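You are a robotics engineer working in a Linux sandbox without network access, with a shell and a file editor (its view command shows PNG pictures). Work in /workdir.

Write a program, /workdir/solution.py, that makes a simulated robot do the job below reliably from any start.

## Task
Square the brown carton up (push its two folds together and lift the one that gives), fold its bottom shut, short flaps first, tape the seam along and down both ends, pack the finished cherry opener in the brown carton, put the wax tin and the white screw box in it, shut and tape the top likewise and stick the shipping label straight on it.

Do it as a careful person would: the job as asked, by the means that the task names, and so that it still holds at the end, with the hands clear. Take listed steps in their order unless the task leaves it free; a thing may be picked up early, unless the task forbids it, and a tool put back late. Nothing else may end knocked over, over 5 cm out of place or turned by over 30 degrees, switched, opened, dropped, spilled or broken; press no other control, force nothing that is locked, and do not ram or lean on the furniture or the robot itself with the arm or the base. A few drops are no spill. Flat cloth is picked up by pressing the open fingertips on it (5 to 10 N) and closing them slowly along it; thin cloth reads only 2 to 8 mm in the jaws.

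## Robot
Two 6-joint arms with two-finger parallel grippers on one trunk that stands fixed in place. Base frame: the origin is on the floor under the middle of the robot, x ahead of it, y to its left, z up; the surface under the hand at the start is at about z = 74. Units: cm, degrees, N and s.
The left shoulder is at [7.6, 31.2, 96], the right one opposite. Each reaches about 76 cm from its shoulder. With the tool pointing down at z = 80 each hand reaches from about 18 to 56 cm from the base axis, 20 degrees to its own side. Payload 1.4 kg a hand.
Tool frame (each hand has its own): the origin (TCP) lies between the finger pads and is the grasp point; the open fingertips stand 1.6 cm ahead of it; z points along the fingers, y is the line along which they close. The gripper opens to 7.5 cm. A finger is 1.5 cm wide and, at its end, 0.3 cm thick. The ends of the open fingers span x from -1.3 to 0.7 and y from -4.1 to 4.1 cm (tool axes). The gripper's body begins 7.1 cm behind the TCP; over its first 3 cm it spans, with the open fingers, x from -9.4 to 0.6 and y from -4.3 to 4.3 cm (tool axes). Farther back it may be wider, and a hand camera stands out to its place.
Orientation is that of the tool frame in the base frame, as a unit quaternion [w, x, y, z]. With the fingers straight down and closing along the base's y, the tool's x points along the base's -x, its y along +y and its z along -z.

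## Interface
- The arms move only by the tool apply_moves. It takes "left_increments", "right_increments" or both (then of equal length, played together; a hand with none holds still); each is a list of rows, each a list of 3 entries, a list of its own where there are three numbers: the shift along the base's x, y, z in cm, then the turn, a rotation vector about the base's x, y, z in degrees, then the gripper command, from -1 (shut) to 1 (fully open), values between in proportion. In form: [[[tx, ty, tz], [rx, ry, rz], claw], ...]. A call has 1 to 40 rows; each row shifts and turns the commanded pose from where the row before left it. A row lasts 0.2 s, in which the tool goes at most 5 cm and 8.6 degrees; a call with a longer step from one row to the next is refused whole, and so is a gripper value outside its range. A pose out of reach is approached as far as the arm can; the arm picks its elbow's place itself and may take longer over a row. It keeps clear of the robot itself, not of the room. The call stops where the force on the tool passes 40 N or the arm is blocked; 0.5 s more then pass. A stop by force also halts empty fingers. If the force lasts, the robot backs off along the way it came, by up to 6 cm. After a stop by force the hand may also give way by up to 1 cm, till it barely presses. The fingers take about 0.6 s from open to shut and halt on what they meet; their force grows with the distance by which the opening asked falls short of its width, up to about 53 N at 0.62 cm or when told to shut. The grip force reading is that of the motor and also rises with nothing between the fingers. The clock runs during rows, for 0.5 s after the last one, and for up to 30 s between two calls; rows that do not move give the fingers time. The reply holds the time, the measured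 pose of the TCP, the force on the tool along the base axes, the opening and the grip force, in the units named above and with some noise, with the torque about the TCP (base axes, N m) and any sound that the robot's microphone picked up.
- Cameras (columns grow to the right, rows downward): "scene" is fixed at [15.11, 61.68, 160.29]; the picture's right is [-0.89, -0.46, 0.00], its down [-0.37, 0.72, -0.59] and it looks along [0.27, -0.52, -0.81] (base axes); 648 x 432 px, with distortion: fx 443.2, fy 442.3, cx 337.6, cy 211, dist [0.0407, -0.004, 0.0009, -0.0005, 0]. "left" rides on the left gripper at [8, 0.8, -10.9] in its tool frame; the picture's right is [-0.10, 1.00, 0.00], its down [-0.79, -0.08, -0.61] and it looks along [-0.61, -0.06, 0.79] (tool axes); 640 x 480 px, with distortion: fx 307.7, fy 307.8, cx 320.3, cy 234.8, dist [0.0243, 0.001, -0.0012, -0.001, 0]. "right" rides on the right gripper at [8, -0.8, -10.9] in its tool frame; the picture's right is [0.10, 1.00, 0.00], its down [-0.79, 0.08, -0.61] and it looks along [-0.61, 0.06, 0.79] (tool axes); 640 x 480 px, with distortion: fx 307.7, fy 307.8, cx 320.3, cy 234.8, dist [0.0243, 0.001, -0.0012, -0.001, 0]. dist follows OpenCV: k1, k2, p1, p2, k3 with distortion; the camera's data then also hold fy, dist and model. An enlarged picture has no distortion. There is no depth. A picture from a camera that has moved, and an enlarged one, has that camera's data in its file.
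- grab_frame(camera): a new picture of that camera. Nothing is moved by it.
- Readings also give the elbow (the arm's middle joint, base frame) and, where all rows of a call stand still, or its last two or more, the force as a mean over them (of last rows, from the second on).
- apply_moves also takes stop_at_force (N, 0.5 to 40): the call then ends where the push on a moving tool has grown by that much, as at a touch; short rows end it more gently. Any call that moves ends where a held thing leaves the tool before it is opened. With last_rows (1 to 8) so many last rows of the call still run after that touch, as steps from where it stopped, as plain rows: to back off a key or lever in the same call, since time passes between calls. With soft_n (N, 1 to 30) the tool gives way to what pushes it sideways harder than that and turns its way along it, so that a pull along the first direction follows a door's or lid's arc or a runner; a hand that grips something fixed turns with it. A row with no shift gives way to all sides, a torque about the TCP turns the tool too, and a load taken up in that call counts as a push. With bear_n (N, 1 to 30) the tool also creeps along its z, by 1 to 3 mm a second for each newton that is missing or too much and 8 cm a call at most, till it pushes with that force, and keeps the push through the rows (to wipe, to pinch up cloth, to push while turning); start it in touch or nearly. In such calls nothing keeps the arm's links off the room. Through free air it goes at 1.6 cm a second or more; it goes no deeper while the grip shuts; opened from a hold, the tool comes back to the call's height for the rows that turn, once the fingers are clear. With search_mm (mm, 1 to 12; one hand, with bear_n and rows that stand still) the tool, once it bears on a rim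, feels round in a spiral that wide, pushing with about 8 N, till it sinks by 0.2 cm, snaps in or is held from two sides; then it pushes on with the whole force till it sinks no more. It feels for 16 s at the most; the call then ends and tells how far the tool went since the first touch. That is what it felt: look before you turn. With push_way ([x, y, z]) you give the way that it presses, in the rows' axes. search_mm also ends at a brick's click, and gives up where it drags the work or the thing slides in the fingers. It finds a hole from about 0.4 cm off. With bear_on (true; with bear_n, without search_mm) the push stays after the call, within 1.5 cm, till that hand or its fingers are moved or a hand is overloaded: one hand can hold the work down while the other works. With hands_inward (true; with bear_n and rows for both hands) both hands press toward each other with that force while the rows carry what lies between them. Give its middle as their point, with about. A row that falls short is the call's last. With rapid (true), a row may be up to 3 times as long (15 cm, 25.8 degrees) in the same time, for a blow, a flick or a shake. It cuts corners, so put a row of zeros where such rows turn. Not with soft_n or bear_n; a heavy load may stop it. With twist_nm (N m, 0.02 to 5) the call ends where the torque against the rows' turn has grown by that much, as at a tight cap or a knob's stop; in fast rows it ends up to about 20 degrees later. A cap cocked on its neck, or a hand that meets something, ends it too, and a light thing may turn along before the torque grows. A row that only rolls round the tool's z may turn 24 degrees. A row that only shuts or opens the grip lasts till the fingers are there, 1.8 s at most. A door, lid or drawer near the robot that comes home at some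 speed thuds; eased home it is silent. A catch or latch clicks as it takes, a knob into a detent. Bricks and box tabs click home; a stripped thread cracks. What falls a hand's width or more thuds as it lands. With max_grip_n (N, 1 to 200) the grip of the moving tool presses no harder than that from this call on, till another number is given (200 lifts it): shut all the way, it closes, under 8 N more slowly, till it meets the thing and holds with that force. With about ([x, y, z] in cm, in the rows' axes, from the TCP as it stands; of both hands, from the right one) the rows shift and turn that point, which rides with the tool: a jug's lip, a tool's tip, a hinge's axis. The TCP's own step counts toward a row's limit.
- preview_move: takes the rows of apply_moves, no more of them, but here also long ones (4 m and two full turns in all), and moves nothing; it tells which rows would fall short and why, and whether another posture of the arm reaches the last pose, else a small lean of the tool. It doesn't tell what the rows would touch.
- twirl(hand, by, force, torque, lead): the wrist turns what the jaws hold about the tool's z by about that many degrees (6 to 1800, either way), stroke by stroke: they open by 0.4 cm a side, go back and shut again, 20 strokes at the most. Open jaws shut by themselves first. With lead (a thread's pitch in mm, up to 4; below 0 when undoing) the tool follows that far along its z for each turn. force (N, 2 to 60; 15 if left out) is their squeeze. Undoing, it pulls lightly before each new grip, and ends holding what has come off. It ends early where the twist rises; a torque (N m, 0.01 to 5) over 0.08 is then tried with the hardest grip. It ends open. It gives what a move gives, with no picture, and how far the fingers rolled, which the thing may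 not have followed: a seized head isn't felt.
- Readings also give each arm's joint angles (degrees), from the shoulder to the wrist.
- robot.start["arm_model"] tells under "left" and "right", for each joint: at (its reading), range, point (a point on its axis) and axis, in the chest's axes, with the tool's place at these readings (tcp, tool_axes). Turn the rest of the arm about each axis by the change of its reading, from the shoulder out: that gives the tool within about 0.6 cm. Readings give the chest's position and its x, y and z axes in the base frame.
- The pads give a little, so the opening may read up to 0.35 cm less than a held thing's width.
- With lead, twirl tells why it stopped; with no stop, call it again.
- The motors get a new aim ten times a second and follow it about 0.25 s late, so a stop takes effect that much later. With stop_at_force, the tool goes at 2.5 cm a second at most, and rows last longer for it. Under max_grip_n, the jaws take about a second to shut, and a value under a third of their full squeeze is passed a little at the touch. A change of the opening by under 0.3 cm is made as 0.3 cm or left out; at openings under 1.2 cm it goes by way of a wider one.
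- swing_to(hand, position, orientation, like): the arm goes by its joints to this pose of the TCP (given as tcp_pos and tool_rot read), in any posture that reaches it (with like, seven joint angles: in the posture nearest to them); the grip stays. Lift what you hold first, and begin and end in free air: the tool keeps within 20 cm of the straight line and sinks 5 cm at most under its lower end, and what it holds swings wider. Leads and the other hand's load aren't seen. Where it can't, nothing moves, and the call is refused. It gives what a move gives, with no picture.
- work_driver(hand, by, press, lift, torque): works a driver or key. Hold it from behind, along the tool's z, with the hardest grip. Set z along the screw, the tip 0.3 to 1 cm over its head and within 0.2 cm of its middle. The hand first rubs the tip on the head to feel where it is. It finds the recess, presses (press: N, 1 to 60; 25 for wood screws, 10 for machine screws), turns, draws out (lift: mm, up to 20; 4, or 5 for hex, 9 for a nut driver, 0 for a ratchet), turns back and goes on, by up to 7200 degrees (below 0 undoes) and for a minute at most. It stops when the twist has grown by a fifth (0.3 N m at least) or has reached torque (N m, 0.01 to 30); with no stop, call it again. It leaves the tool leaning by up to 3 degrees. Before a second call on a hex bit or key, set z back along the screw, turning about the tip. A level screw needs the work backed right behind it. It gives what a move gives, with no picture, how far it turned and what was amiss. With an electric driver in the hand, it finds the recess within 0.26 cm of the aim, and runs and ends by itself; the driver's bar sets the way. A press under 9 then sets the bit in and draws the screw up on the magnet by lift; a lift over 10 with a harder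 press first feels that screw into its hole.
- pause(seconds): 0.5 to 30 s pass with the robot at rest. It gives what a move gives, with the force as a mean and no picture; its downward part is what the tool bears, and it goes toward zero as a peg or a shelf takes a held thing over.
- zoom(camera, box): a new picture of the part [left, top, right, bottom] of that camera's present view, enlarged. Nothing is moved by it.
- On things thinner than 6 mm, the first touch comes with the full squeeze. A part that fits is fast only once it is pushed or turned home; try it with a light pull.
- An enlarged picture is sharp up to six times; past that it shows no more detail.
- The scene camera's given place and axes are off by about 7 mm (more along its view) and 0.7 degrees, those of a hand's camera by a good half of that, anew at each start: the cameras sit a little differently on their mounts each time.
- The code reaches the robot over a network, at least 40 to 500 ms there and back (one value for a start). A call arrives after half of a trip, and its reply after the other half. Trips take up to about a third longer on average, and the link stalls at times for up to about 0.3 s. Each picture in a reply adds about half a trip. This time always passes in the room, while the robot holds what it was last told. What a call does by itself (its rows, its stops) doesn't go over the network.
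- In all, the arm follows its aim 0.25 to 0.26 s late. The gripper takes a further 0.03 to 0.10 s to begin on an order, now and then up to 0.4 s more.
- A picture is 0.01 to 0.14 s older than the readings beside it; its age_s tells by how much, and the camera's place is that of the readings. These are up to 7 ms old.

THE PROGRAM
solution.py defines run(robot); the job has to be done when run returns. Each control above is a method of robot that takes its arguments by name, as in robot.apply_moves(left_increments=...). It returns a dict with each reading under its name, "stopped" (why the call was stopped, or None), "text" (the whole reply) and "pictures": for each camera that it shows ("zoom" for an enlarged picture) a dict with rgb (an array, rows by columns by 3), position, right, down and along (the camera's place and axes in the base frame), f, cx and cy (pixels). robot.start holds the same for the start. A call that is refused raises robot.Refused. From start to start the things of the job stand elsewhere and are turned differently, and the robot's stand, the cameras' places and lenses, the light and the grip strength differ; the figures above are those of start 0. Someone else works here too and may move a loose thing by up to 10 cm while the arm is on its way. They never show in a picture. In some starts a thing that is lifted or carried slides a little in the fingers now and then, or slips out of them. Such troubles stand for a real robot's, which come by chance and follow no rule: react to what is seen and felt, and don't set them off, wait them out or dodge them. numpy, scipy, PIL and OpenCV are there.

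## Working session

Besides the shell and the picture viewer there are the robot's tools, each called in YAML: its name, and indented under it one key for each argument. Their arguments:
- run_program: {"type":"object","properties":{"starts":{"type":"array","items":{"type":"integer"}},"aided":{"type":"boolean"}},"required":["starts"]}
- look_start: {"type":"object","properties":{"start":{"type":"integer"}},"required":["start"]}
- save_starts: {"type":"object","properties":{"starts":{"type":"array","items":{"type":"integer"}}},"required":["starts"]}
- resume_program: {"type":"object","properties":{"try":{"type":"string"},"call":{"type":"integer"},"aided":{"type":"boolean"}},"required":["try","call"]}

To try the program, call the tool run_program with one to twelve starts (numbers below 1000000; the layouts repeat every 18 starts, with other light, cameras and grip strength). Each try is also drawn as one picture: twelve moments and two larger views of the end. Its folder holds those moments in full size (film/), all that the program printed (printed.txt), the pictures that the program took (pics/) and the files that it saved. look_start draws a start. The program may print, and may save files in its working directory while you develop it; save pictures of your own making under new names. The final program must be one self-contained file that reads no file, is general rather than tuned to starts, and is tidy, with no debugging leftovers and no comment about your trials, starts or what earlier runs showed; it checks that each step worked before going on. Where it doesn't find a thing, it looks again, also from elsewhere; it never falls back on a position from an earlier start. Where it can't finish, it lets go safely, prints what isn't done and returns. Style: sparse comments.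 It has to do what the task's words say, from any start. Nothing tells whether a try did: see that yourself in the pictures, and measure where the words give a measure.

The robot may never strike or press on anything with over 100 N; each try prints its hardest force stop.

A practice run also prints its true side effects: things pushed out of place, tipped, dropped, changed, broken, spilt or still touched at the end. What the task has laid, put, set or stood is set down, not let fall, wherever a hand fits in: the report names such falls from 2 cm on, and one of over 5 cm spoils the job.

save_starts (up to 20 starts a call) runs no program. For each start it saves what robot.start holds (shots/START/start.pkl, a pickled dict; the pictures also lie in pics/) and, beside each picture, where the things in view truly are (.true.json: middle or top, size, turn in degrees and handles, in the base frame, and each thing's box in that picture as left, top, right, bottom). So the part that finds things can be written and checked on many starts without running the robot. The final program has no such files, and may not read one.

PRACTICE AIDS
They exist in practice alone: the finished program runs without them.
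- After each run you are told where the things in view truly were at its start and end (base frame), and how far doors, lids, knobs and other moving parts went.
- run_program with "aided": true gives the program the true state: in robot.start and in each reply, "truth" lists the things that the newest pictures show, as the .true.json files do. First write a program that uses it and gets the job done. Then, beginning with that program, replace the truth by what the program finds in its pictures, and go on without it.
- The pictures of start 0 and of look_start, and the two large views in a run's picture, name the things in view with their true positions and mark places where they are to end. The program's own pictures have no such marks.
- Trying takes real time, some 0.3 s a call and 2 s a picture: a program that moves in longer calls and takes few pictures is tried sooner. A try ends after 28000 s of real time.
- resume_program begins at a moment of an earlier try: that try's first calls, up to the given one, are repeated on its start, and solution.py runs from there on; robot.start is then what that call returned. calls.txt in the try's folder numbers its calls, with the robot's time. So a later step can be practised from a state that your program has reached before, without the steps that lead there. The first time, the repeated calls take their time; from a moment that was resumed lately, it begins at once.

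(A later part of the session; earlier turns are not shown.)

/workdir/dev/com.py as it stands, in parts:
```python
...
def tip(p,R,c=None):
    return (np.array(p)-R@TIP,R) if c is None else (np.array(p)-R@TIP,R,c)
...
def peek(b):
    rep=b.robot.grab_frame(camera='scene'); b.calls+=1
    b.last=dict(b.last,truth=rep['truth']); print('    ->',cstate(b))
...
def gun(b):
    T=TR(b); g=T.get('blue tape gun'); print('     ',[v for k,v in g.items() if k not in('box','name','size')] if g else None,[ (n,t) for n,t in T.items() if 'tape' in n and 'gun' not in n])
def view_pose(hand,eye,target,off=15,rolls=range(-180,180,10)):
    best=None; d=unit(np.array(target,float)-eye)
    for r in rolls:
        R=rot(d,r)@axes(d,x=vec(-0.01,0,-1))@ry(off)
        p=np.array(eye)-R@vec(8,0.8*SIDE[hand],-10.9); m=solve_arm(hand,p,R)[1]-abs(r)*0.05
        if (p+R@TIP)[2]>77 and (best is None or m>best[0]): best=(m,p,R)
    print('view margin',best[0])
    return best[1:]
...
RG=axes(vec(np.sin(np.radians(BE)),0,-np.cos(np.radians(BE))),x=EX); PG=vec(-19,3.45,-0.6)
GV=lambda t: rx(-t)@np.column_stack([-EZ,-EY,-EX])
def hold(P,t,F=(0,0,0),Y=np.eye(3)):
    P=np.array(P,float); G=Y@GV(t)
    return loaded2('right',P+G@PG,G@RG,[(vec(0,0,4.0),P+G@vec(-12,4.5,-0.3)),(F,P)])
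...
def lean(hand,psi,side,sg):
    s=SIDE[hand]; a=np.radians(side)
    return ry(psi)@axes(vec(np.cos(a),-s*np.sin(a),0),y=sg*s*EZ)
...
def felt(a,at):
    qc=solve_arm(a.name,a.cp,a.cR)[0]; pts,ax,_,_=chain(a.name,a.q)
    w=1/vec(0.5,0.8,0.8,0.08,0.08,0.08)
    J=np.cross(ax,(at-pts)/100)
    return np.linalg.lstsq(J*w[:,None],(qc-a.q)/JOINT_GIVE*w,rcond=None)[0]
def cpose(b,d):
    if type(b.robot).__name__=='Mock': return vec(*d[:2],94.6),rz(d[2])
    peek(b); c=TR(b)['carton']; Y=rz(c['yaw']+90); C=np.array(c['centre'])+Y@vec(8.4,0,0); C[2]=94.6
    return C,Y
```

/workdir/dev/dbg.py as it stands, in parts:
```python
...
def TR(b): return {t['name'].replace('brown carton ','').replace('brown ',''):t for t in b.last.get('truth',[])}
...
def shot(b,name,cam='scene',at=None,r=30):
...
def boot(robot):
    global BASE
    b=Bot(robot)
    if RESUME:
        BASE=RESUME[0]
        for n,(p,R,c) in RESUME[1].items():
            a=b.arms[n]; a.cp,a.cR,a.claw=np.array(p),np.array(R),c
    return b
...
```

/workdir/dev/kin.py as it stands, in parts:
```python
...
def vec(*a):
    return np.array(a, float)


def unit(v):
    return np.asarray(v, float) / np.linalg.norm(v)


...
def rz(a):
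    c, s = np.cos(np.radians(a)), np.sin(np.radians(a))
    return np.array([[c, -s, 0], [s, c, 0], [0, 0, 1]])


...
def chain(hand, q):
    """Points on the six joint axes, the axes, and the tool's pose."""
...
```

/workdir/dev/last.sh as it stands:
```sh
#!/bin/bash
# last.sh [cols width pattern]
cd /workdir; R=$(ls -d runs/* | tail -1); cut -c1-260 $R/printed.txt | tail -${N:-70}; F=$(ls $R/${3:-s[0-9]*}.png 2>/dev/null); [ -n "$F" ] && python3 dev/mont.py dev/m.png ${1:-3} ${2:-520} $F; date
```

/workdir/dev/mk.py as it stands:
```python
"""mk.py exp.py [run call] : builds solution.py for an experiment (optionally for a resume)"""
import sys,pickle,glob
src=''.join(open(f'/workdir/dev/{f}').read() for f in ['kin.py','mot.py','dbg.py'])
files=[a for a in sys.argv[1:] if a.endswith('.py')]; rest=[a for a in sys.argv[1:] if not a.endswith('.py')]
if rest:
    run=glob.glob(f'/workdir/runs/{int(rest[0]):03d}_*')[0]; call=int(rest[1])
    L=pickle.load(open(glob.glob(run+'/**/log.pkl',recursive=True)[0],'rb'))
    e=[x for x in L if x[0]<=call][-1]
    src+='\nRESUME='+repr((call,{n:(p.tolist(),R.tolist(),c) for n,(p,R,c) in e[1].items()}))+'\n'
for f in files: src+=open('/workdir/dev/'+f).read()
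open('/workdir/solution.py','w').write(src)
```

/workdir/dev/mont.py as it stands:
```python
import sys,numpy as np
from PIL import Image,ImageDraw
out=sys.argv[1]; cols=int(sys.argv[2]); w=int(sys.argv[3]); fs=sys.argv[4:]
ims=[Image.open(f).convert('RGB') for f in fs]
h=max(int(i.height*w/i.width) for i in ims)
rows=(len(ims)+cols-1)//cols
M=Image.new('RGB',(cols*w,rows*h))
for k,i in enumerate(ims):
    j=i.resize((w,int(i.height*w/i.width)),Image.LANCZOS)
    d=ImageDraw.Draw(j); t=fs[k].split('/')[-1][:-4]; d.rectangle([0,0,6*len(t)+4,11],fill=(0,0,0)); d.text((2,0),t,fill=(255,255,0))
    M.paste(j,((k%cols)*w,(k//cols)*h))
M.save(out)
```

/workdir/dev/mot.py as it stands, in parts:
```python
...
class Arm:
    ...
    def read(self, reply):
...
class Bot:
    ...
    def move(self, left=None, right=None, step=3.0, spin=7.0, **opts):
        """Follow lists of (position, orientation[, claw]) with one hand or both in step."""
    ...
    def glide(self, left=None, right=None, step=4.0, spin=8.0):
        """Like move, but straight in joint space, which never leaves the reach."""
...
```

resume_program:
  try: "037_start9"
  call: 182
  aided: true

```text
start 9: the program ran to its end; ended at 450 s after 23 calls; force stops 0; side effects: carton front bottom is still touched; tape gun is still touched; picture: runs/039_start9/film.png
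truly, at the start (base frame, cm): brown carton middle [39.5, 12.2, 74.2], turned -90.0 degrees; finished cherry opener middle [39.0, 39.0, 76.0], turned 180.0 degrees; brown carton inside top [34.0, 12.2, 82.6], turned -90.0 degrees; wax tin middle [60.0, 28.4, 75.1], turned 12.0 degrees; white screw box middle [68.7, 40.5, 75.0], turned -148.0 degrees; shipping label middle [64.5, -29.0, 81.5], turned -90.0 degrees; brown carton back bottom flap middle [29.2, -4.2, 75.1], turned to 0.0 degrees (shut 90.0, open 0.0); brown carton back wall middle [39.5, -4.2, 75.1], turned to 178.0 degrees (shut 90.0, open 0.0); brown carton front bottom flap middle [29.2, 12.2, 74.2], turned to 0.0 degrees (shut 90.0, open 0.0); brown carton back top flap middle [49.8, -4.2, 75.1], turned to 0.0 degrees (shut 90.0, open 0.0); brown carton left bottom flap middle [29.6, 19.0, 74.9], turned to 0.0 degrees (shut 90.0, open 0.0); wax rag middle [53.5, 69.3, 90.1], its own corners [[42.7, 79.8, 90.1], [42.8, 59.1, 90.1], [63.7, 59.1, 90.1], [63.6, 79.9, 90.1]], 100% lying open; brown carton left wall middle [39.5, 19.0, 74.9], turned to 2.0 degrees (shut 90.0, open 0.0); brown carton front top flap middle [49.8, 12.2, 74.2], turned to 0.0 degrees (shut 90.0, open 0.0); blue tape gun middle [40.4, -32.6, 76.9], turned 10.0 degrees; brown carton left top flap middle [49.4, 19.0, 74.9], turned to 0.0 degrees (shut 90.0, open 0.0)
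truly, at the end (base frame, cm): brown carton middle [29.4, 2.4, 88.4], turned -94.0 degrees; finished cherry opener middle [39.0, 39.0, 76.0], turned 180.0 degrees; brown carton inside top [37.8, 1.8, 93.9], turned -94.0 degrees; wax tin middle [60.0, 28.4, 75.1], turned 12.0 degrees; white screw box middle [68.7, 40.5, 75.0], turned -148.0 degrees; shipping label middle [64.5, -29.0, 81.5], turned -90.0 degrees; brown carton back bottom flap middle [42.0, 0.8, 94.4], turned to 90.4 degrees (shut 90.0, open 0.0); brown carton left bottom flap middle [38.4, 12.4, 93.9], turned to 92.4 degrees (shut 90.0, open 0.0); blue tape gun middle [37.0, -11.4, 113.3], turned -139.0 degrees; brown carton front bottom flap middle [33.6, 2.1, 94.4], turned to 90.4 degrees (shut 90.0, open 0.0); brown carton back wall middle [46.2, 0.5, 88.4], turned to 92.3 degrees (shut 90.0, open 0.0); brown carton right bottom flap middle [37.1, -9.6, 93.6], turned to 96.2 degrees (shut 90.0, open 0.0); brown carton front top flap middle [29.6, 2.4, 78.1], turned to 3.3 degrees (shut 90.0, open 0.0); brown carton right wall middle [36.7, -13.7, 88.4], turned to 87.7 degrees (shut 90.0, open 0.0); leaflet middle [72.9, 3.0, 87.3], turned -90.0 degrees
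truly, parts that move: brown carton back bottom flap turns from 90 (shut) to 0 (open) degrees: 0 at the start, 0 to 90.4 on the way, 90.4 at the end; brown carton back wall turns from 90 (shut) to 0 (open) degrees: 178 at the start, 91 to 178 on the way, 92.3 at the end; brown carton front bottom flap turns from 90 (shut) to 0 (open) degrees: 0 at the start, 0 to 90.4 on the way, 90.4 at the end; brown carton back top flap turns from 90 (shut) to 0 (open) degrees: 0 at the start, 0 to 1.1 on the way, 0.3 at the end; brown carton left bottom flap turns from 90 (shut) to 0 (open) degrees: 0 at the start, 0 to 92.4 on the way, 92.4 at the end; brown carton left wall turns from 90 (shut) to 0 (open) degrees: 2 at the start, 2 to 89 on the way, 87.7 at the end; brown carton front top flap turns from 90 (shut) to 0 (open) degrees: 0 at the start, 0 to 3.3 on the way, 3.3 at the end; brown carton left top flap turns from 90 (shut) to 0 (open) degrees: 0 at the start, 0 to 0.9 on the way, 0.9 at the end
```

```bash
cd /workdir; N=100 dev/last.sh 3 520 | cut -c1-200
```

```text
    -> C[28.9, 1.5, 88.4] y-96.0 t90 lw=89 lb=92 rb=96 fb=90 bb=88 ft=3 
#184 t413 L[37. -1.1 99. ] e[0.3 -0.6 1.3] r2.4 F[-3. 3. 0.] o5.66  
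#185 t416 L[41. -0.7 99. ] e[-0.7 -0.6 1.5] r3.0 F[-2. 1. 2.] o5.67  
#186 t418 L[41.3 -0.9 101.7] e[-0.4 -0.1 -0. ] r1.6 F[-2. -0. -1.] o5.66  
    -> C[31.1, 1.9, 90.4] y-96.0 t97 lb=92 rb=96 fb=57 bb=53 ft=1 
#188 t423 L[40.4 6.5 95.9] e[2.7 -2.9 5.3] r13.6 F[0. 1. 15.] o5.61  
    -> C[29.5, 2.4, 88.4] y-94.0 t90 lb=92 rb=96 fb=90 bb=83 ft=3 bt=1 
#190 t425 R[37. -20.4 108.9] e[-0. 0.2 -2.6] r6.3 F[-0. -1. -2.] o2.18  
      roller [ 36.6 -16.9  89.9] tilt -0.0 axis [-1.0, 0.06, 0.0] M [0.09, 0.05, 0.08]
    -> 192 a C[29.5, 2.4, 88.4] y-94.0 t90 lw=88 lb=92 rb=96 fb=90 bb=83 lt=1 bt=1 
      [[36.2, -22.5, 103.6], -158.0, 86, [87.9, 119.3], [[36.9, -20.5, 112.9]]] []
#193 t428 R[37.2 -18. 108.6] e[-0. 0.1 -2.8] r6.1 F[-1. -1. -6.] o2.18  
      roller [ 36.8 -14.6  89.6] tilt 0.1 axis [-1.0, 0.06, -0.0] M [0.11, -0.07, 0.03]
      felt [-1.7 -0.8  5.1] rel [  0.1 -16.4  -5. ]
#194 t431 R[37.3 -17.1 108.7] e[0.3 -2.9 -5.8] r19.6 F[-2. -8. -7.] o2.18  {'heard': 'rip'}
      roller [ 37.  -13.3  89.7] tilt -0.7 axis [-1.0, 0.06, -0.0] M [-0.96, 0.01, 0.08]
      felt [-2.3  4.5  6.3] rel [  0.2 -15.2  -4.9]
    -> 195 a C[29.5, 2.4, 88.4] y-94.0 t90 lb=92 rb=96 fb=90 bb=83 ft=3 bt=1 
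      [[36.5, -19.5, 103.3], -149.0, 87, [87.5, 119.0], [[37.2, -17.5, 112.5]]] []
#196 t433 R[37.4 -16.9 110.1] e[0.4 -2.7 -6.2] r20.1 F[-0. -6. -6.] o2.18  
      roller [ 36.9 -13.3  91.1] tilt -0.3 axis [-1.0, 0.05, 0.01] M [-0.92, 0.02, 0.04]
      felt [-3.7  4.3  7.5] rel [  0.  -15.1  -3.5]
#197 t434 R[37.3 -17. 112.3] e[0.3 -1.6 -4.9] r14.8 F[-1. -4. -6.] o2.18  {'heard': 'rip'}
      roller [ 36.9 -13.5  93.4] tilt -0.3 axis [-1.0, 0.05, 0.0] M [-0.55, -0.04, -0.01]
      felt [-2.7  2.6  6.2] rel [  0.1 -15.3  -1.2]
    -> 198 a C[29.5, 2.4, 88.4] y-94.0 t90 lb=92 rb=96 fb=90 bb=83 ft=3 bt=1 
      [[36.5, -19.4, 107.0], -148.0, 86, [91.2, 122.8], [[37.2, -17.3, 116.2]]] []
#199 t437 R[37.3 -18. 116.5] e[0.2 0.3 -2.8] r6.0 F[-1. -1. -7.] o2.18  
      roller [ 36.9 -14.5  97.5] tilt -0.1 axis [-1.0, 0.06, 0.0] M [0.14, -0.12, -0.01]
      felt [-1.8 -1.   5.2] rel [  0.1 -16.3   2.9]
    -> 200 a C[29.5, 2.4, 88.4] y-94.0 t90 lb=92 rb=96 fb=90 bb=84 ft=3 bt=1 
      [[36.4, -20.0, 111.2], -146.0, 87, [95.5, 127.0], [[37.1, -17.9, 120.5]]] []
#201 t441 R[37.8 -10.1 116.7] e[0.2 0.3 -2.3] r4.2 F[-0. -1. -7.] o2.18  
      roller [37.3 -9.8 97.4] tilt 9.6 axis [-1.0, 0.06, -0.0] M [0.12, -0.07, -0.01]
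      felt [-2.6 -0.6  5.8] rel [  0.2 -11.7   2.8]
#202 t444 R[37.8 -10.2 115.2] e[0.3 0.3 2.5] r5.4 F[-1. -1. 5.] o2.18  {'heard': 'rip'}
      roller [ 37.1 -10.4  95.9] tilt 11.0 axis [-1.0, 0.06, 0.0] M [-0.02, 0.12, -0.03]
      felt [-0.7 -0.1 -3.1] rel [  0.1 -12.2   1.3]
#203 t446 R[38.1 -5.5 115.2] e[0.2 -0.3 1.7] r3.0 F[1. -2. 4.] o2.18  {'heard': 'rip'}
      roller [37.6 -4.7 95.9] tilt 8.0 axis [-1.0, 0.04, -0.0] M [-0.13, -0.01, 0.08]
      felt [-0.8  0.6 -2.3] rel [ 0.2 -6.6  1.3]
#204 t450 R[38. -9.3 118.4] e[0.4 0.4 -2.5] r5.3 F[-2. 0. -5.] o2.18  
      roller [37.5 -5.9 99.4] tilt -0.0 axis [-1.0, 0.06, 0.0] M [0.08, -0.06, -0.04]
      felt [-2.2 -1.   5.4] rel [ 0.2 -7.7  4.8]
    -> 205 a C[29.4, 2.4, 88.4] y-94.0 t90 lb=92 rb=96 fb=90 bb=90 ft=3 bt=0 
      [[37.0, -11.4, 113.3], -139.0, 87, [97.5, 129.1], [[37.7, -9.3, 122.5]]] []
                                                                                                                                                                                                        
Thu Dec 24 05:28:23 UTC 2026
```

View /workdir/dev/m.png

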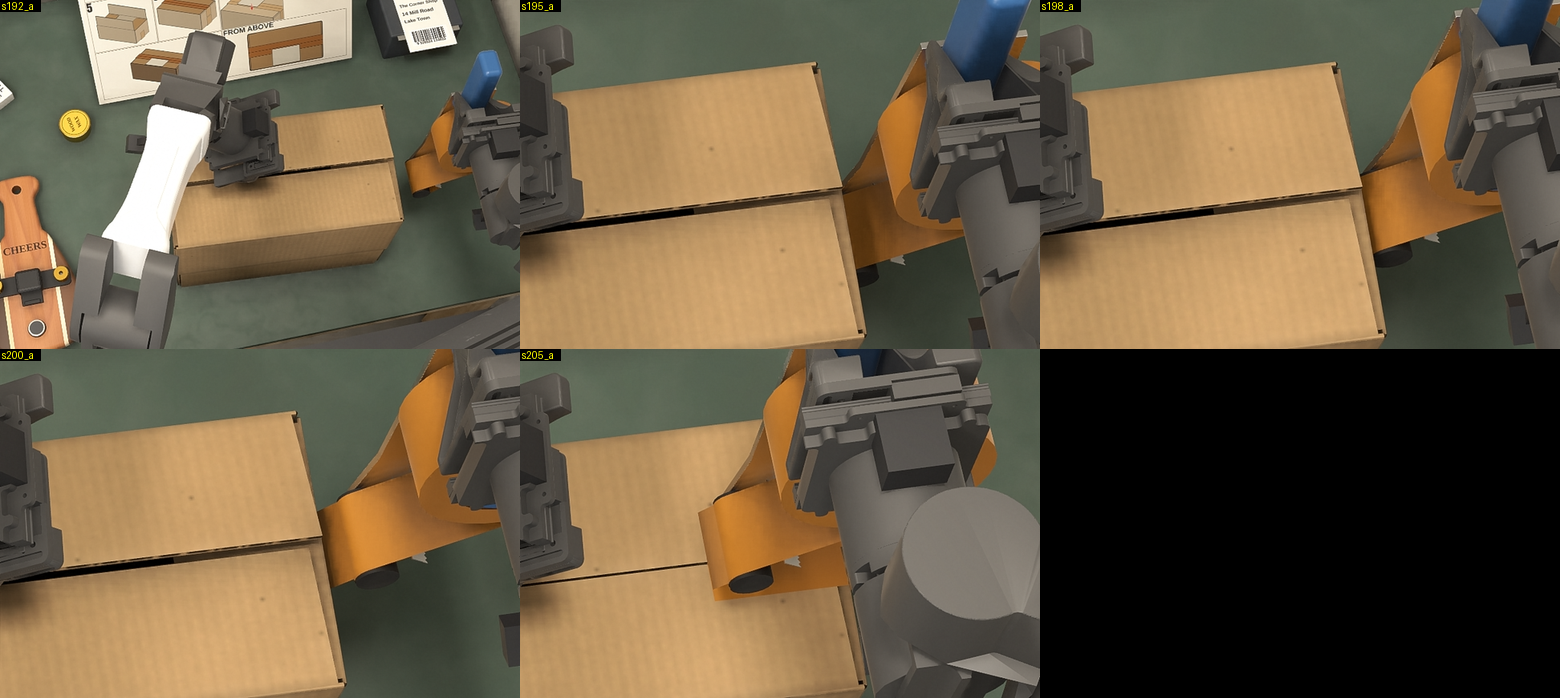

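```bash
cd /workdir
cat > dev/exp14.py <<'EOF'
def run(robot):
    b=boot(robot); C,Y=cpose(b,(37.85,1.8,-4))
    def go(v,z,t,F,step=0.7):
        b.move(right=[hold(C+Y@vec(0.5,v,z),t,Y@vec(*F),Y)],step=step); P=b.R.p-b.R.R@RG.T@PG
        print('      rel',Y.T@(P-C))
    b.move(left=[(b.L.p+vec(0,0,1),b.L.R),(b.L.p+vec(0,15,5),b.L.R)])
    b.glide(left=[view_pose('left',vec(47,45,100),C+vec(0,15,-2),rolls=range(-90,90,10))])
    peek(b)
    go(-7,2,5,(0,0,0))
    go(-7,1.2,10,(0,0,-5))
    for v in (-2,3,8,13): go(v,1.2,20+v,(0,1,-5))
    shot(b,'a','scene',C+vec(0,5,0),25)
    go(17,2,45,(0,0,0))
    go(19,0,45,(0,0,0))
    shot(b,'a','left',C+vec(0,15,-2),15)
    go(19,-5,45,(0,0,0))
    shot(b,'a','left',C+vec(0,15,-2),15)
    go(16.6,-5,45,(0,0,0))
    go(15.6,-5,45,(0,0,0))
    shot(b,'a','left',C+vec(0,15,-2),15)
    for t in (35,25,15,5): go(17,-5,t,(0,0,0))
    shot(b,'a','left',C+vec(0,15,-2),15)
    go(21,-5,5,(0,0,0))
    go(21,8,5,(0,0,0),2)
    shot(b,'a','left',C+vec(0,15,-2),15)
EOF
python3 dev/mk.py com.py exp14.py 39 205; python3 dev/dry.py
```

```text
5: l5[-3, 19, 88, 83, -27, 91] |6: l-0[35, 38, 86, 88, -48, -118] |8: r27 |9: r25 |10: r20 |10: r17 |10: r15 |10: r-11[72, 67, 14, 8, -75, -31] |12: r-53[74, 69, 14, 2, -78, -45] |13: r-60[74, 72, 14, -1, -78, -45] |15: r-59[74, 72, 14, -1, -78, -45] |17: r-49[74, 76, 14, -5, -78, -45] |18: r-36[74, 75, 14, -4, -78, -46] |20: r-31[73, 75, 14, -3, -77, -43] |20: r-21[73, 72, 14, 0, -77, -34] |20: r-2[72, 70, 14, 3, -76, -24] |20: r13 |22: r13 |23: r-20[71, 55, 14, 16, -75, -5] |
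```

```bash
cd /workdir; python3 - <<'EOF'
s=open('/workdir/dev/exp14.py').read()
s=s.replace("""    b.glide(left=[view_pose('left',vec(47,45,100),C+vec(0,15,-2),rolls=range(-90,90,10))])
    peek(b)
""","""    RL=lean('left',90,50,1)
    b.move(left=[tip(C+vec(1.5,19,-8),RL,1),tip(C+vec(1.5,15.5,-8),RL)])
    b.move(left=[tip(C+vec(1.5,3.5,-8),rz(8)@RL)],right=[(b.R.cp+vec(1,-12,0),b.R.cR)],step=0.7)
    b.move(left=[tip(C+vec(1,19,-5),RL,1)])
    C,Y=cpose(b,(39,-10,5))
    b.glide(left=[view_pose('left',vec(55,28,96),C+vec(0,15,-2),rolls=range(-90,90,10))])
""")
open('/workdir/dev/exp14.py','w').write(s)
EOF
python3 dev/mk.py com.py exp14.py 39 205; python3 dev/dry.py
```

```text
5: l5[-3, 19, 88, 83, -27, 91] |7: l13 |8: l34 r30 |9: l22 |11: l-0[10, 53, 70, 88, -58, -118] |12: r45 |13: r43 |14: r43 |14: r35 |14: r29 |14: r24 |16: r20 |17: r19 |19: r19 |21: r19 |22: r20 |24: r20 |24: r22 |24: r24 |24: r26 |26: r26 |27: r26 |
```

```bash
cd /workdir; sed -i "s/vec(55,28,96),C+vec(0,15,-2),rolls=range(-90,90,10)/vec(52,36,98),C+vec(12,15,-2)/" dev/exp14.py; python3 dev/mk.py com.py exp14.py 39 205; python3 dev/dry.py
```

```text
5: l5[-3, 19, 88, 83, -27, 91] |7: l13 |8: l34 r30 |9: l22 |11: l0[9, 36, 66, 88, -65, 118] |12: r45 |13: r43 |14: r43 |14: r35 |14: r29 |14: r24 |16: r20 |17: r19 |19: r19 |21: r19 |22: r20 |24: r20 |24: r22 |24: r24 |24: r26 |26: r26 |27: r26 |
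```

```bash
cd /workdir; sed -i "s/view_pose('left',vec(52,36,98),C+vec(12,15,-2))/tip(vec(52,22,88),lean('left',90,55,1))/" dev/exp14.py; python3 dev/mk.py com.py exp14.py 39 205; python3 dev/dry.py
```

```text
5: l5[-3, 19, 88, 83, -27, 91] |7: l13 |8: l34 r30 |9: l22 |11: l12 |12: r45 |13: r43 |14: r43 |14: r35 |14: r29 |14: r24 |16: r20 |17: r19 |19: r19 |21: r19 |22: r20 |24: r20 |24: r22 |24: r24 |24: r26 |26: r26 |27: r26 |
```

resume_program:
  try: "039_start9"
  call: 205
  aided: true

```text
start 9: the program ran to its end; ended at 485 s after 17 calls; force stops 0; side effects: tape gun is still touched; picture: runs/040_start9/film.png
truly, at the start (base frame, cm): brown carton middle [39.5, 12.2, 74.2], turned -90.0 degrees; finished cherry opener middle [39.0, 39.0, 76.0], turned 180.0 degrees; brown carton inside top [34.0, 12.2, 82.6], turned -90.0 degrees; wax tin middle [60.0, 28.4, 75.1], turned 12.0 degrees; white screw box middle [68.7, 40.5, 75.0], turned -148.0 degrees; shipping label middle [64.5, -29.0, 81.5], turned -90.0 degrees; brown carton back bottom flap middle [29.2, -4.2, 75.1], turned to 0.0 degrees (shut 90.0, open 0.0); brown carton back wall middle [39.5, -4.2, 75.1], turned to 178.0 degrees (shut 90.0, open 0.0); brown carton front bottom flap middle [29.2, 12.2, 74.2], turned to 0.0 degrees (shut 90.0, open 0.0); brown carton back top flap middle [49.8, -4.2, 75.1], turned to 0.0 degrees (shut 90.0, open 0.0); brown carton left bottom flap middle [29.6, 19.0, 74.9], turned to 0.0 degrees (shut 90.0, open 0.0); wax rag middle [53.5, 69.3, 90.1], its own corners [[42.7, 79.8, 90.1], [42.8, 59.1, 90.1], [63.7, 59.1, 90.1], [63.6, 79.9, 90.1]], 100% lying open; brown carton left wall middle [39.5, 19.0, 74.9], turned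 to 2.0 degrees (shut 90.0, open 0.0); brown carton front top flap middle [49.8, 12.2, 74.2], turned to 0.0 degrees (shut 90.0, open 0.0); blue tape gun middle [40.4, -32.6, 76.9], turned 10.0 degrees; brown carton left top flap middle [49.4, 19.0, 74.9], turned to 0.0 degrees (shut 90.0, open 0.0)
truly, at the end (base frame, cm): brown carton middle [30.1, -10.3, 88.4], turned -90.0 degrees; finished cherry opener middle [39.0, 39.0, 76.0], turned 180.0 degrees; brown carton inside top [38.5, -10.3, 93.9], turned -90.0 degrees; wax tin middle [60.0, 28.4, 75.1], turned 12.0 degrees; shipping label middle [64.5, -29.0, 81.5], turned -90.0 degrees; blue tape gun middle [39.2, 10.9, 109.6], turned -95.0 degrees; brown carton left bottom flap middle [38.3, 0.4, 93.9], turned to 92.3 degrees (shut 90.0, open 0.0); brown carton left wall middle [38.5, 4.5, 88.4], turned to 87.7 degrees (shut 90.0, open 0.0); brown carton left top flap middle [38.5, 4.5, 78.5], turned to 0.9 degrees (shut 90.0, open 0.0); leaflet middle [72.9, 3.0, 87.3], turned -90.0 degrees; brown carton front bottom flap middle [34.3, -10.3, 94.4], turned to 90.2 degrees (shut 90.0, open 0.0); brown carton back bottom flap middle [42.7, -11.0, 94.4], turned to 90.4 degrees (shut 90.0, open 0.0); brown carton back wall middle [46.9, -10.9, 88.4], turned to 92.3 degrees (shut 90.0, open 0.0); brown carton right bottom flap middle [38.7, -21.7, 93.6], turned to 96.1 degrees (shut 90.0, open 0.0); brown carton front top flap middle [30.2, -10.3, 78.1], turned to 1.3 degrees (shut 90.0, open 0.0)
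truly, parts that move: brown carton back bottom flap turns from 90 (shut) to 0 (open) degrees: 0 at the start, 0 to 90.4 on the way, 90.4 at the end; brown carton back wall turns from 90 (shut) to 0 (open) degrees: 178 at the start, 91 to 178 on the way, 92.3 at the end; brown carton front bottom flap turns from 90 (shut) to 0 (open) degrees: 0 at the start, 0 to 90.4 on the way, 90.2 at the end; brown carton back top flap turns from 90 (shut) to 0 (open) degrees: 0 at the start, 0 to 0 on the way, 0 at the end; brown carton left bottom flap turns from 90 (shut) to 0 (open) degrees: 0 at the start, 0 to 92.4 on the way, 92.3 at the end; brown carton left wall turns from 90 (shut) to 0 (open) degrees: 2 at the start, 2 to 89 on the way, 87.7 at the end; brown carton front top flap turns from 90 (shut) to 0 (open) degrees: 0 at the start, 0 to 3.3 on the way, 1.3 at the end; brown carton left top flap turns from 90 (shut) to 0 (open) degrees: 0 at the start, 0 to 0.9 on the way, 0.9 at the end
```

```bash
cd /workdir; N=100 dev/last.sh 3 520 | cut -c1-200
```

```text
    -> C[29.4, 2.4, 88.4] y-94.0 t90 lb=92 rb=96 fb=90 bb=90 ft=3 
#207 t453 L[40.4 21.6 100.8] e[0.1 0.1 -0.1] r0.7 F[-3. -0. -2.] o5.66  
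#208 t456 L[39.3 18.8 87.2] e[0.1 0.1 -0.1] r1.1 F[3. 1. -0.] o7.45  
#209 t460 L[39. 6.9 87.4] e[-0.1 0.2 0. ] r0.9 F[-1. 0. 1.] o7.45 R[39. -21.6 118.1] e[0.4 0.2 -2.9] r6.3 F[0. 2. -5.] o2.18  
#210 t462 L[38.7 22.3 90.4] e[-0.1 0. 0. ] r0.7 F[-2. -2. 0.] o7.45  
    -> C[30.1, -10.3, 88.4] y-90.0 t90 lw=88 lb=92 rb=96 fb=90 bb=90 lt=1 ft=1 
#212 t464 L[52.1 23.3 88.9] e[0.1 -0.2 0.2] r1.0 F[-6. -2. -0.] o7.45  
#213 t466 R[39.8 -19.1 116.1] e[0.3 0.1 -2.9] r6.2 F[-1. -0. -3.] o2.18  
      rel [ 0.7 -6.8  2.3]
#214 t469 R[39.8 -17.4 115.5] e[0.2 0.1 1.3] r2.8 F[-0. -0. 3.] o2.18  
      rel [ 0.8 -6.9  1.6]
#215 t472 R[39.8 -9.4 115.1] e[0.2 -0.3 0.4] r0.6 F[-1. -2. 0.] o2.18  {'heard': 'rip, rip'}
      rel [ 0.8 -1.3  1.3]
#216 t475 R[39.8 -2.8 114.7] e[0.2 -0.4 0.2] r1.0 F[-1. -3. 0.] o2.18  {'heard': 'rip'}
      rel [0.9 3.6 1.2]
#217 t478 R[39.8 4. 114.3] e[0.2 -0.3 0.1] r1.1 F[-1. -3. -1.] o2.18  {'heard': 'rip, rip'}
      rel [0.9 9.  1.1]
#218 t481 R[39.9 10.5 113.6] e[0.4 -0.4 -0. ] r1.9 F[-1. -2. -2.] o2.18  {'heard': 'rip'}
      rel [ 0.9 13.9  1. ]
    -> 220 a C[30.1, -10.3, 88.4] y-90.0 t90 lw=88 lb=92 rb=96 fb=90 bb=90 lt=1 ft=1 
#221 t484 R[40. 15.5 112.4] e[0. 0. 0.] r0.0 F[-1. -4. -6.] o2.18  {'right hand out of reach, approached as far as the arm can': 'row 8 (row 8: the arm would meet the other arm; short by 0.7 cm and 1.
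    -> 222 abort C[30.1, -10.3, 88.4] y-90.0 t90 lw=88 lb=92 rb=96 fb=90 bb=90 lt=1 ft=1 
                                                                                                                                                                                                        
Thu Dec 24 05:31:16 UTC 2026
```

View /workdir/dev/m.png

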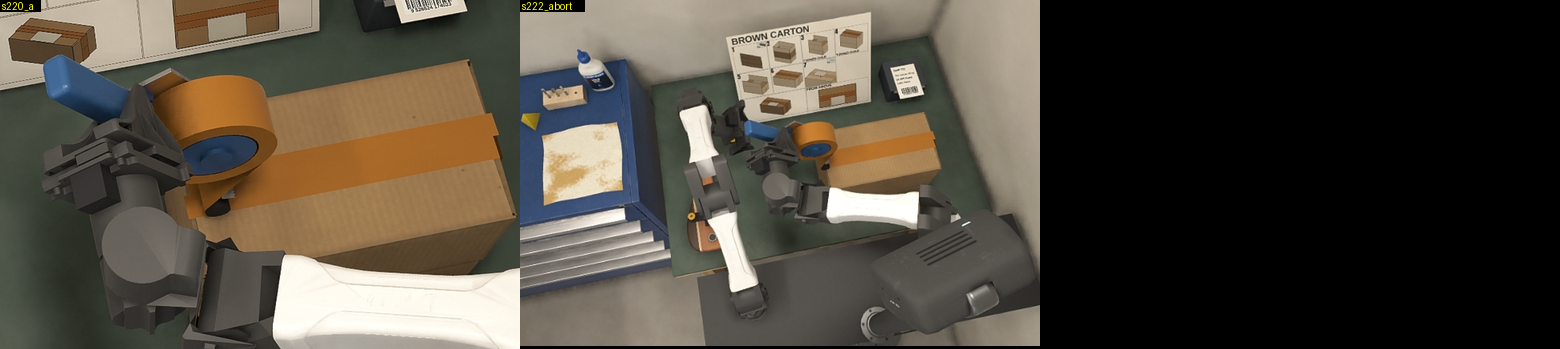

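```bash
cd /workdir
cat > dev/exp14.py <<'EOF'
def run(robot):
    b=boot(robot); C,Y=cpose(b,(38.5,-10.3,0))
    def go(v,z,t,F,step=0.7):
        b.move(right=[hold(C+Y@vec(0.5,v,z),t,Y@vec(*F),Y)],step=step); P=b.R.p-b.R.R@RG.T@PG
        print('      rel',Y.T@(P-C))
    b.glide(left=[tip(vec(52,34,100),lean('left',80,55,1))])
    go(17,2,45,(0,0,0))
    go(19,0,45,(0,0,0))
    shot(b,'a','left',C+vec(0,15,-2),15)
    go(19,-5,45,(0,0,0))
    shot(b,'a','left',C+vec(0,15,-2),15);gun(b)
    go(16.6,-5,45,(0,0,0))
    go(15.6,-5,45,(0,0,0))
    shot(b,'a','left',C+vec(0,15,-2),15);gun(b)
    for t in (35,25,15,5): go(17,-5,t,(0,0,0))
    shot(b,'a','left',C+vec(0,15,-2),15);gun(b)
    go(21,-5,5,(0,0,0))
    shot(b,'a','left',C+vec(0,15,-2),15)
    go(21,8,5,(0,0,0),2)
    shot(b,'a','left',C+vec(0,15,-2),15)
EOF
python3 dev/mk.py com.py exp14.py 40 220; python3 dev/dry.py
```

```text
5: l0[21, 62, 14, 88, -53, 118] |6: r16 |7: r13 |9: r15 |11: r16 |12: r17 |14: r17 |14: r18 |14: r20 |14: r22 |16: r21 |18: r21 |
```

```bash
cd /workdir; sed -i "s/tip(vec(52,34,100),lean('left',80,55,1))/tip(vec(44,36,98),lean('left',75,40,-1))/" dev/exp14.py; python3 dev/mk.py com.py exp14.py 40 220; python3 dev/dry.py;  sed -i "s/tip(vec(44,36,98),lean('left',75,40,-1))/tip(vec(44,32,99),lean('left',70,45,1))/" dev/exp14.py; python3 dev/mk.py com.py exp14.py 40 220; python3 dev/dry.py
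```

```text
5: l3[31, 35, 72, 85, -41, -49] |6: r16 |7: r13 |9: r15 |11: r16 |12: r17 |14: r17 |14: r18 |14: r20 |14: r22 |16: r21 |18: r21 |
5: l-0[20, 17, 87, 78, -48, 118] |6: r16 |7: r13 |9: r15 |11: r16 |12: r17 |14: r17 |14: r18 |14: r20 |14: r22 |16: r21 |18: r21 |
```

```bash
cd /workdir; cat >> dev/com.py <<'EOF'
def find_view(hand,target,ok,score,n=20000):
    rs=np.random.RandomState(0); best=None
    for q in rs.uniform(vec(-80,-50,20,-80,-80,-110),vec(80,80,160,80,80,110),(n,6)):
        pts,_,p,R=chain(hand,q); eye=p+R@vec(8,0,-10.9)
        if unit(target-eye)@R@vec(-0.61,0,0.79)>0.87 and unit(target-eye)@R[:,0]>-0.45 and p[2]>82 and eye[2]>82 and ok(pts,p,eye):
            s=score(eye)
            if best is None or s>best[0]: best=(s,p,R,eye)
    print('view',best[3],best[1]); return best[1:3]
EOF
sed -i "s/tip(vec(44,32,99),lean('left',70,45,1))/find_view('left',C+vec(0,16,-2),lambda P,p,e:P[3][1]>44 and p[1]>33 and P[4][2]>98,lambda e:-np.linalg.norm(e-vec(70,35,98)))/" dev/exp14.py; python3 dev/mk.py com.py exp14.py 40 220; python3 dev/dry.py
```

```text
Traceback (most recent call last):
  File "/workdir/dev/dry.py", line 28, in <module>
    with contextlib.redirect_stdout(io.StringIO()): ns['run'](Mock())
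                                                    ~~~~~~~~~^^^^^^^^
  File "<string>", line 341, in run
  File "<string>", line 335, in find_view
TypeError: 'NoneType' object is not subscriptable
```

```bash
cd /workdir; sed -i "s/ and unit(target-eye)@R\[:,0\]>-0.45//" dev/com.py; sed -i "s/P\[3\]\[1\]>44 and p\[1\]>33/P[3][1]>41 and p[1]>28/" dev/exp14.py; python3 dev/mk.py com.py exp14.py 40 220; python3 dev/dry.py
```

```text
5: l8 |6: r16 |7: r13 |9: r15 |11: r16 |12: r17 |14: r17 |14: r18 |14: r20 |14: r22 |16: r21 |18: r21 |
```

resume_program:
  try: "040_start9"
  call: 220
  aided: true

```text
start 9: the program ran to its end; ended at 521 s after 25 calls; force stops 0; side effects: tape gun is still touched; picture: runs/041_start9/film.png
truly, at the start (base frame, cm): brown carton middle [39.5, 12.2, 74.2], turned -90.0 degrees; finished cherry opener middle [39.0, 39.0, 76.0], turned 180.0 degrees; brown carton inside top [34.0, 12.2, 82.6], turned -90.0 degrees; wax tin middle [60.0, 28.4, 75.1], turned 12.0 degrees; white screw box middle [68.7, 40.5, 75.0], turned -148.0 degrees; shipping label middle [64.5, -29.0, 81.5], turned -90.0 degrees; brown carton back bottom flap middle [29.2, -4.2, 75.1], turned to 0.0 degrees (shut 90.0, open 0.0); brown carton back wall middle [39.5, -4.2, 75.1], turned to 178.0 degrees (shut 90.0, open 0.0); brown carton front bottom flap middle [29.2, 12.2, 74.2], turned to 0.0 degrees (shut 90.0, open 0.0); brown carton back top flap middle [49.8, -4.2, 75.1], turned to 0.0 degrees (shut 90.0, open 0.0); brown carton left bottom flap middle [29.6, 19.0, 74.9], turned to 0.0 degrees (shut 90.0, open 0.0); wax rag middle [53.5, 69.3, 90.1], its own corners [[42.7, 79.8, 90.1], [42.8, 59.1, 90.1], [63.7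, 59.1, 90.1], [63.6, 79.9, 90.1]], 100% lying open; brown carton left wall middle [39.5, 19.0, 74.9], turned to 2.0 degrees (shut 90.0, open 0.0); brown carton front top flap middle [49.8, 12.2, 74.2], turned to 0.0 degrees (shut 90.0, open 0.0); blue tape gun middle [40.4, -32.6, 76.9], turned 10.0 degrees; brown carton left top flap middle [49.4, 19.0, 74.9], turned to 0.0 degrees (shut 90.0, open 0.0)
truly, at the end (base frame, cm): brown carton middle [30.1, -11.8, 88.4], turned -90.0 degrees; finished cherry opener middle [39.0, 39.0, 76.0], turned 180.0 degrees; brown carton inside top [38.5, -11.7, 93.9], turned -90.0 degrees; wax tin middle [60.0, 28.4, 75.1], turned 12.0 degrees; white screw box middle [68.7, 40.5, 75.0], turned -148.0 degrees; shipping label middle [64.5, -29.0, 81.5], turned -90.0 degrees; blue tape gun middle [39.2, 6.4, 117.1], turned -109.0 degrees; brown carton left bottom flap middle [38.2, -1.0, 93.9], turned to 92.2 degrees (shut 90.0, open 0.0); brown carton left wall middle [38.4, 3.2, 88.4], turned to 87.7 degrees (shut 90.0, open 0.0); brown carton back bottom flap middle [42.7, -12.3, 94.4], turned to 90.3 degrees (shut 90.0, open 0.0); brown carton front bottom flap middle [34.2, -11.7, 94.4], turned to 90.2 degrees (shut 90.0, open 0.0); brown carton left top flap middle [38.4, 3.1, 78.5], turned to 0.9 degrees (shut 90.0, open 0.0); brown carton back wall middle [46.9, -12.3, 88.4], turned to 92.3 degrees (shut 90.0, open 0.0); brown carton right bottom flap middle [38.7, -23.0, 93.6], turned to 96.0 degrees (shut 90.0, open 0.0); wax rag middle [53.5, 69.3, 90.1], its own corners [[42.7, 79.8, 90.1], [42.8, 59.1, 90.1], [63.7, 59.1, 90.1], [63.6, 79.9, 90.1]], 100% lying open
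truly, parts that move: brown carton back bottom flap turns from 90 (shut) to 0 (open) degrees: 0 at the start, 0 to 90.4 on the way, 90.3 at the end; brown carton back wall turns from 90 (shut) to 0 (open) degrees: 178 at the start, 92.3 to 178 on the way, 92.3 at the end; brown carton front bottom flap turns from 90 (shut) to 0 (open) degrees: 0 at the start, 0 to 90.4 on the way, 90.2 at the end; brown carton back top flap turns from 90 (shut) to 0 (open) degrees: 0 at the start, 0 to 0.2 on the way, 0.2 at the end; brown carton left bottom flap turns from 90 (shut) to 0 (open) degrees: 0 at the start, 0 to 92.4 on the way, 92.2 at the end; brown carton left wall turns from 90 (shut) to 0 (open) degrees: 2 at the start, 2 to 87.7 on the way, 87.7 at the end; brown carton front top flap turns from 90 (shut) to 0 (open) degrees: 0 at the start, 0 to 3.3 on the way, 1.3 at the end; brown carton left top flap turns from 90 (shut) to 0 (open) degrees: 0 at the start, 0 to 0.9 on the way, 0.9 at the end
```

```bash
cd /workdir; N=100 dev/last.sh 3 520 | cut -c1-200
```

```text
    -> C[30.1, -10.3, 88.4] y-90.0 t90 lw=88 lb=92 rb=96 fb=90 bb=90 lt=1 ft=1 
view [ 29.8  39.  113.8] [ 35.7  31.8 104. ]
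#222 t491 L[35.9 31.8 104. ] e[0.1 -0. -0.1] r0.5 F[-0. -2. -1.] o7.45  
#223 t494 R[40. 17.7 112.6] e[0.6 0.4 -2. ] r1.4 F[-2. -5. -5.] o2.18  
      rel [ 1.  17.1  2. ]
#224 t496 R[40. 19.7 110.9] e[0.5 0.4 -1.7] r1.1 F[2. 5. -2.] o2.18  
      rel [ 1.1 19.3  0.2]
    -> 226 a C[30.1, -10.3, 88.4] y-90.0 t90 lw=88 lb=92 rb=96 fb=90 bb=90 lt=1 bt=0 
#227 t500 R[40. 19.8 106. ] e[0.4 0.3 -1.6] r1.2 F[1. -0. -3.] o2.18  
      rel [ 1.  19.3 -4.6]
    -> 229 a C[30.1, -10.3, 88.4] y-90.0 t90 lw=88 lb=92 fb=90 bb=90 lt=1 ft=1 bt=0 
      [[39.1, 15.1, 103.5], -94.0, 88, [88.4, 118.6], [[39.6, 23.1, 108.5]]] []
#230 t503 R[39.8 17.6 105.3] e[0.2 0.5 -2.2] r1.4 F[2. 5. -4.] o2.18  
      rel [ 0.8 17.  -5.3]
#231 t504 R[39.8 16.6 105.1] e[0.3 0.5 -2.4] r1.7 F[1. 3. -3.] o2.18  
      rel [ 0.8 16.  -5.4]
    -> 233 a C[30.1, -11.4, 88.4] y-90.0 t90 lw=88 lb=92 rb=96 fb=90 bb=90 lt=1 ft=1 bt=0 
      [[38.8, 12.1, 102.6], -94.0, 88, [87.6, 117.6], [[39.3, 20.2, 107.5]]] []
#234 t507 R[39.8 15.1 106.8] e[0.3 0.5 -2.4] r2.3 F[2. 4. -4.] o2.18  
      rel [ 0.7 17.3 -5.3]
#235 t509 R[39.8 11.8 108. ] e[0.3 0.3 -2.4] r3.0 F[0. 2. -3.] o2.18  
      rel [ 0.8 17.2 -5.3]
#236 t511 R[39.7 8.9 109.3] e[0.1 0.7 -1.7] r2.3 F[1. 6. -3.] o2.18  
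      rel [ 0.8 18.2 -4.5]
#237 t513 R[39.8 5.8 110.1] e[0.2 0.8 -1.1] r1.9 F[-0. 2. -0.] o2.18  
      rel [ 1.2 19.1 -3.6]
    -> 239 a C[30.1, -11.8, 88.4] y-90.0 t90 lw=88 lb=92 rb=96 fb=90 bb=90 lt=1 ft=1 bt=0 
      [[39.1, 3.7, 104.9], -106.0, 89, [89.1, 120.7], [[39.3, 6.0, 114.1]]] []
#240 t516 R[40. 8.9 109. ] e[0.3 0. -2.2] r3.9 F[-1. -2. -4.] o2.18  {'heard': 'snap'}
      rel [ 0.9 21.3 -4.8]
    -> 242 a C[30.1, -11.8, 88.4] y-90.0 t90 lw=88 lb=92 rb=96 fb=90 bb=90 lt=1 ft=1 bt=0 
#243 t520 R[39.9 8.8 122.2] e[0.5 0.4 -2. ] r3.6 F[-2. -5. -8.] o2.18  
      rel [ 0.9 21.3  8.4]
    -> 245 a C[30.1, -11.8, 88.4] y-90.0 t90 lw=88 lb=92 rb=96 fb=90 bb=90 lt=1 
                                                                                                                                                                                                        
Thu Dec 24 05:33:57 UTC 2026
```

View /workdir/dev/m.png

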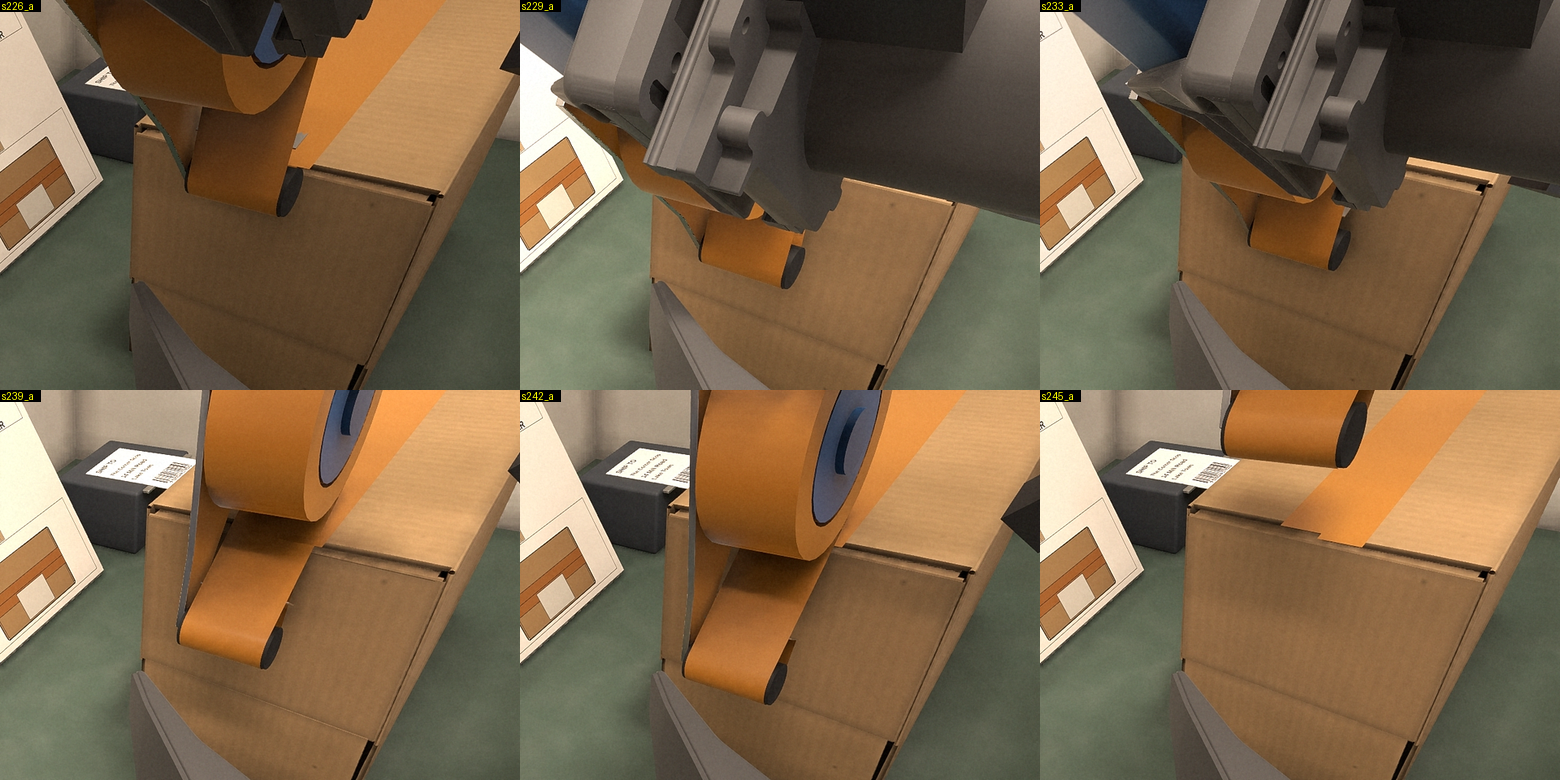

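```bash
cd /workdir
cat >> dev/com.py <<'EOF'
def true_roller(b):
    if type(b.robot).__name__=='Mock': return
    C,Y=cpose(b,None); g=TR(b)['blue tape gun']; c=Y.T@(np.array(g['centre'])-C); d=Y.T@(np.array(g['handles'][0])-g['centre'])
    t=np.degrees(np.arctan2(d[1],d[2]))-10.3; P=c+GV(t)@vec(14.1,-5.1,0); P[0]-=d[0]*1.4
    print('      TRUE roller',P,'t',round(t))
EOF
cat > dev/exp14.py <<'EOF'
def run(robot):
    b=boot(robot); C,Y=cpose(b,(38.5,-10.3,0))
    def go(v,z,t,F,step=0.7):
        b.move(right=[hold(C+Y@vec(0.5,v,z),t,Y@vec(*F),Y)],step=step); P=b.R.p-b.R.R@RG.T@PG
        print('      rel',Y.T@(P-C),felt(b.R,P))
    go(18.5,-2.5,15,(0,0,0))
    go(16,-2.5,15,(0,0,0)); true_roller(b)
    go(15,-2.5,0,(0,0,0)); true_roller(b)
    shot(b,'a','left',C+vec(0,15,-2),15)
    C,Y=cpose(b,(38.5,-10.3,0))
    go(17.5,-5.5,10,(0,0,0)); true_roller(b)
    go(17.5,-6,10,(0,0,-8)); true_roller(b)
    for f in (1,2,3,4.5):
        go(17,-6,10,(0,-f,-8)); true_roller(b)
    shot(b,'a','left',C+vec(0,15,-2),15)
    go(19,-4,35,(0,0,0))
    for v in (20,21,22,23,24,25): go(v,-4,35,(0,0,0))
    go(21,8,5,(0,0,0),2)
    shot(b,'a','left',C+vec(0,15,-2),15)
EOF
python3 dev/mk.py com.py exp14.py 41 226; python3 dev/dry.py
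```

```text
5: r16 |6: r21 |7: r22 |10: r22 |11: r22 |13: r22 |13: r21 |13: r20 |13: r18 |15: r17 |16: r17 |16: r16 |16: r16 |16: r14 |16: r9 |16: r4[73, 61, 32, -7, -73, -37] |17: r9 |
```

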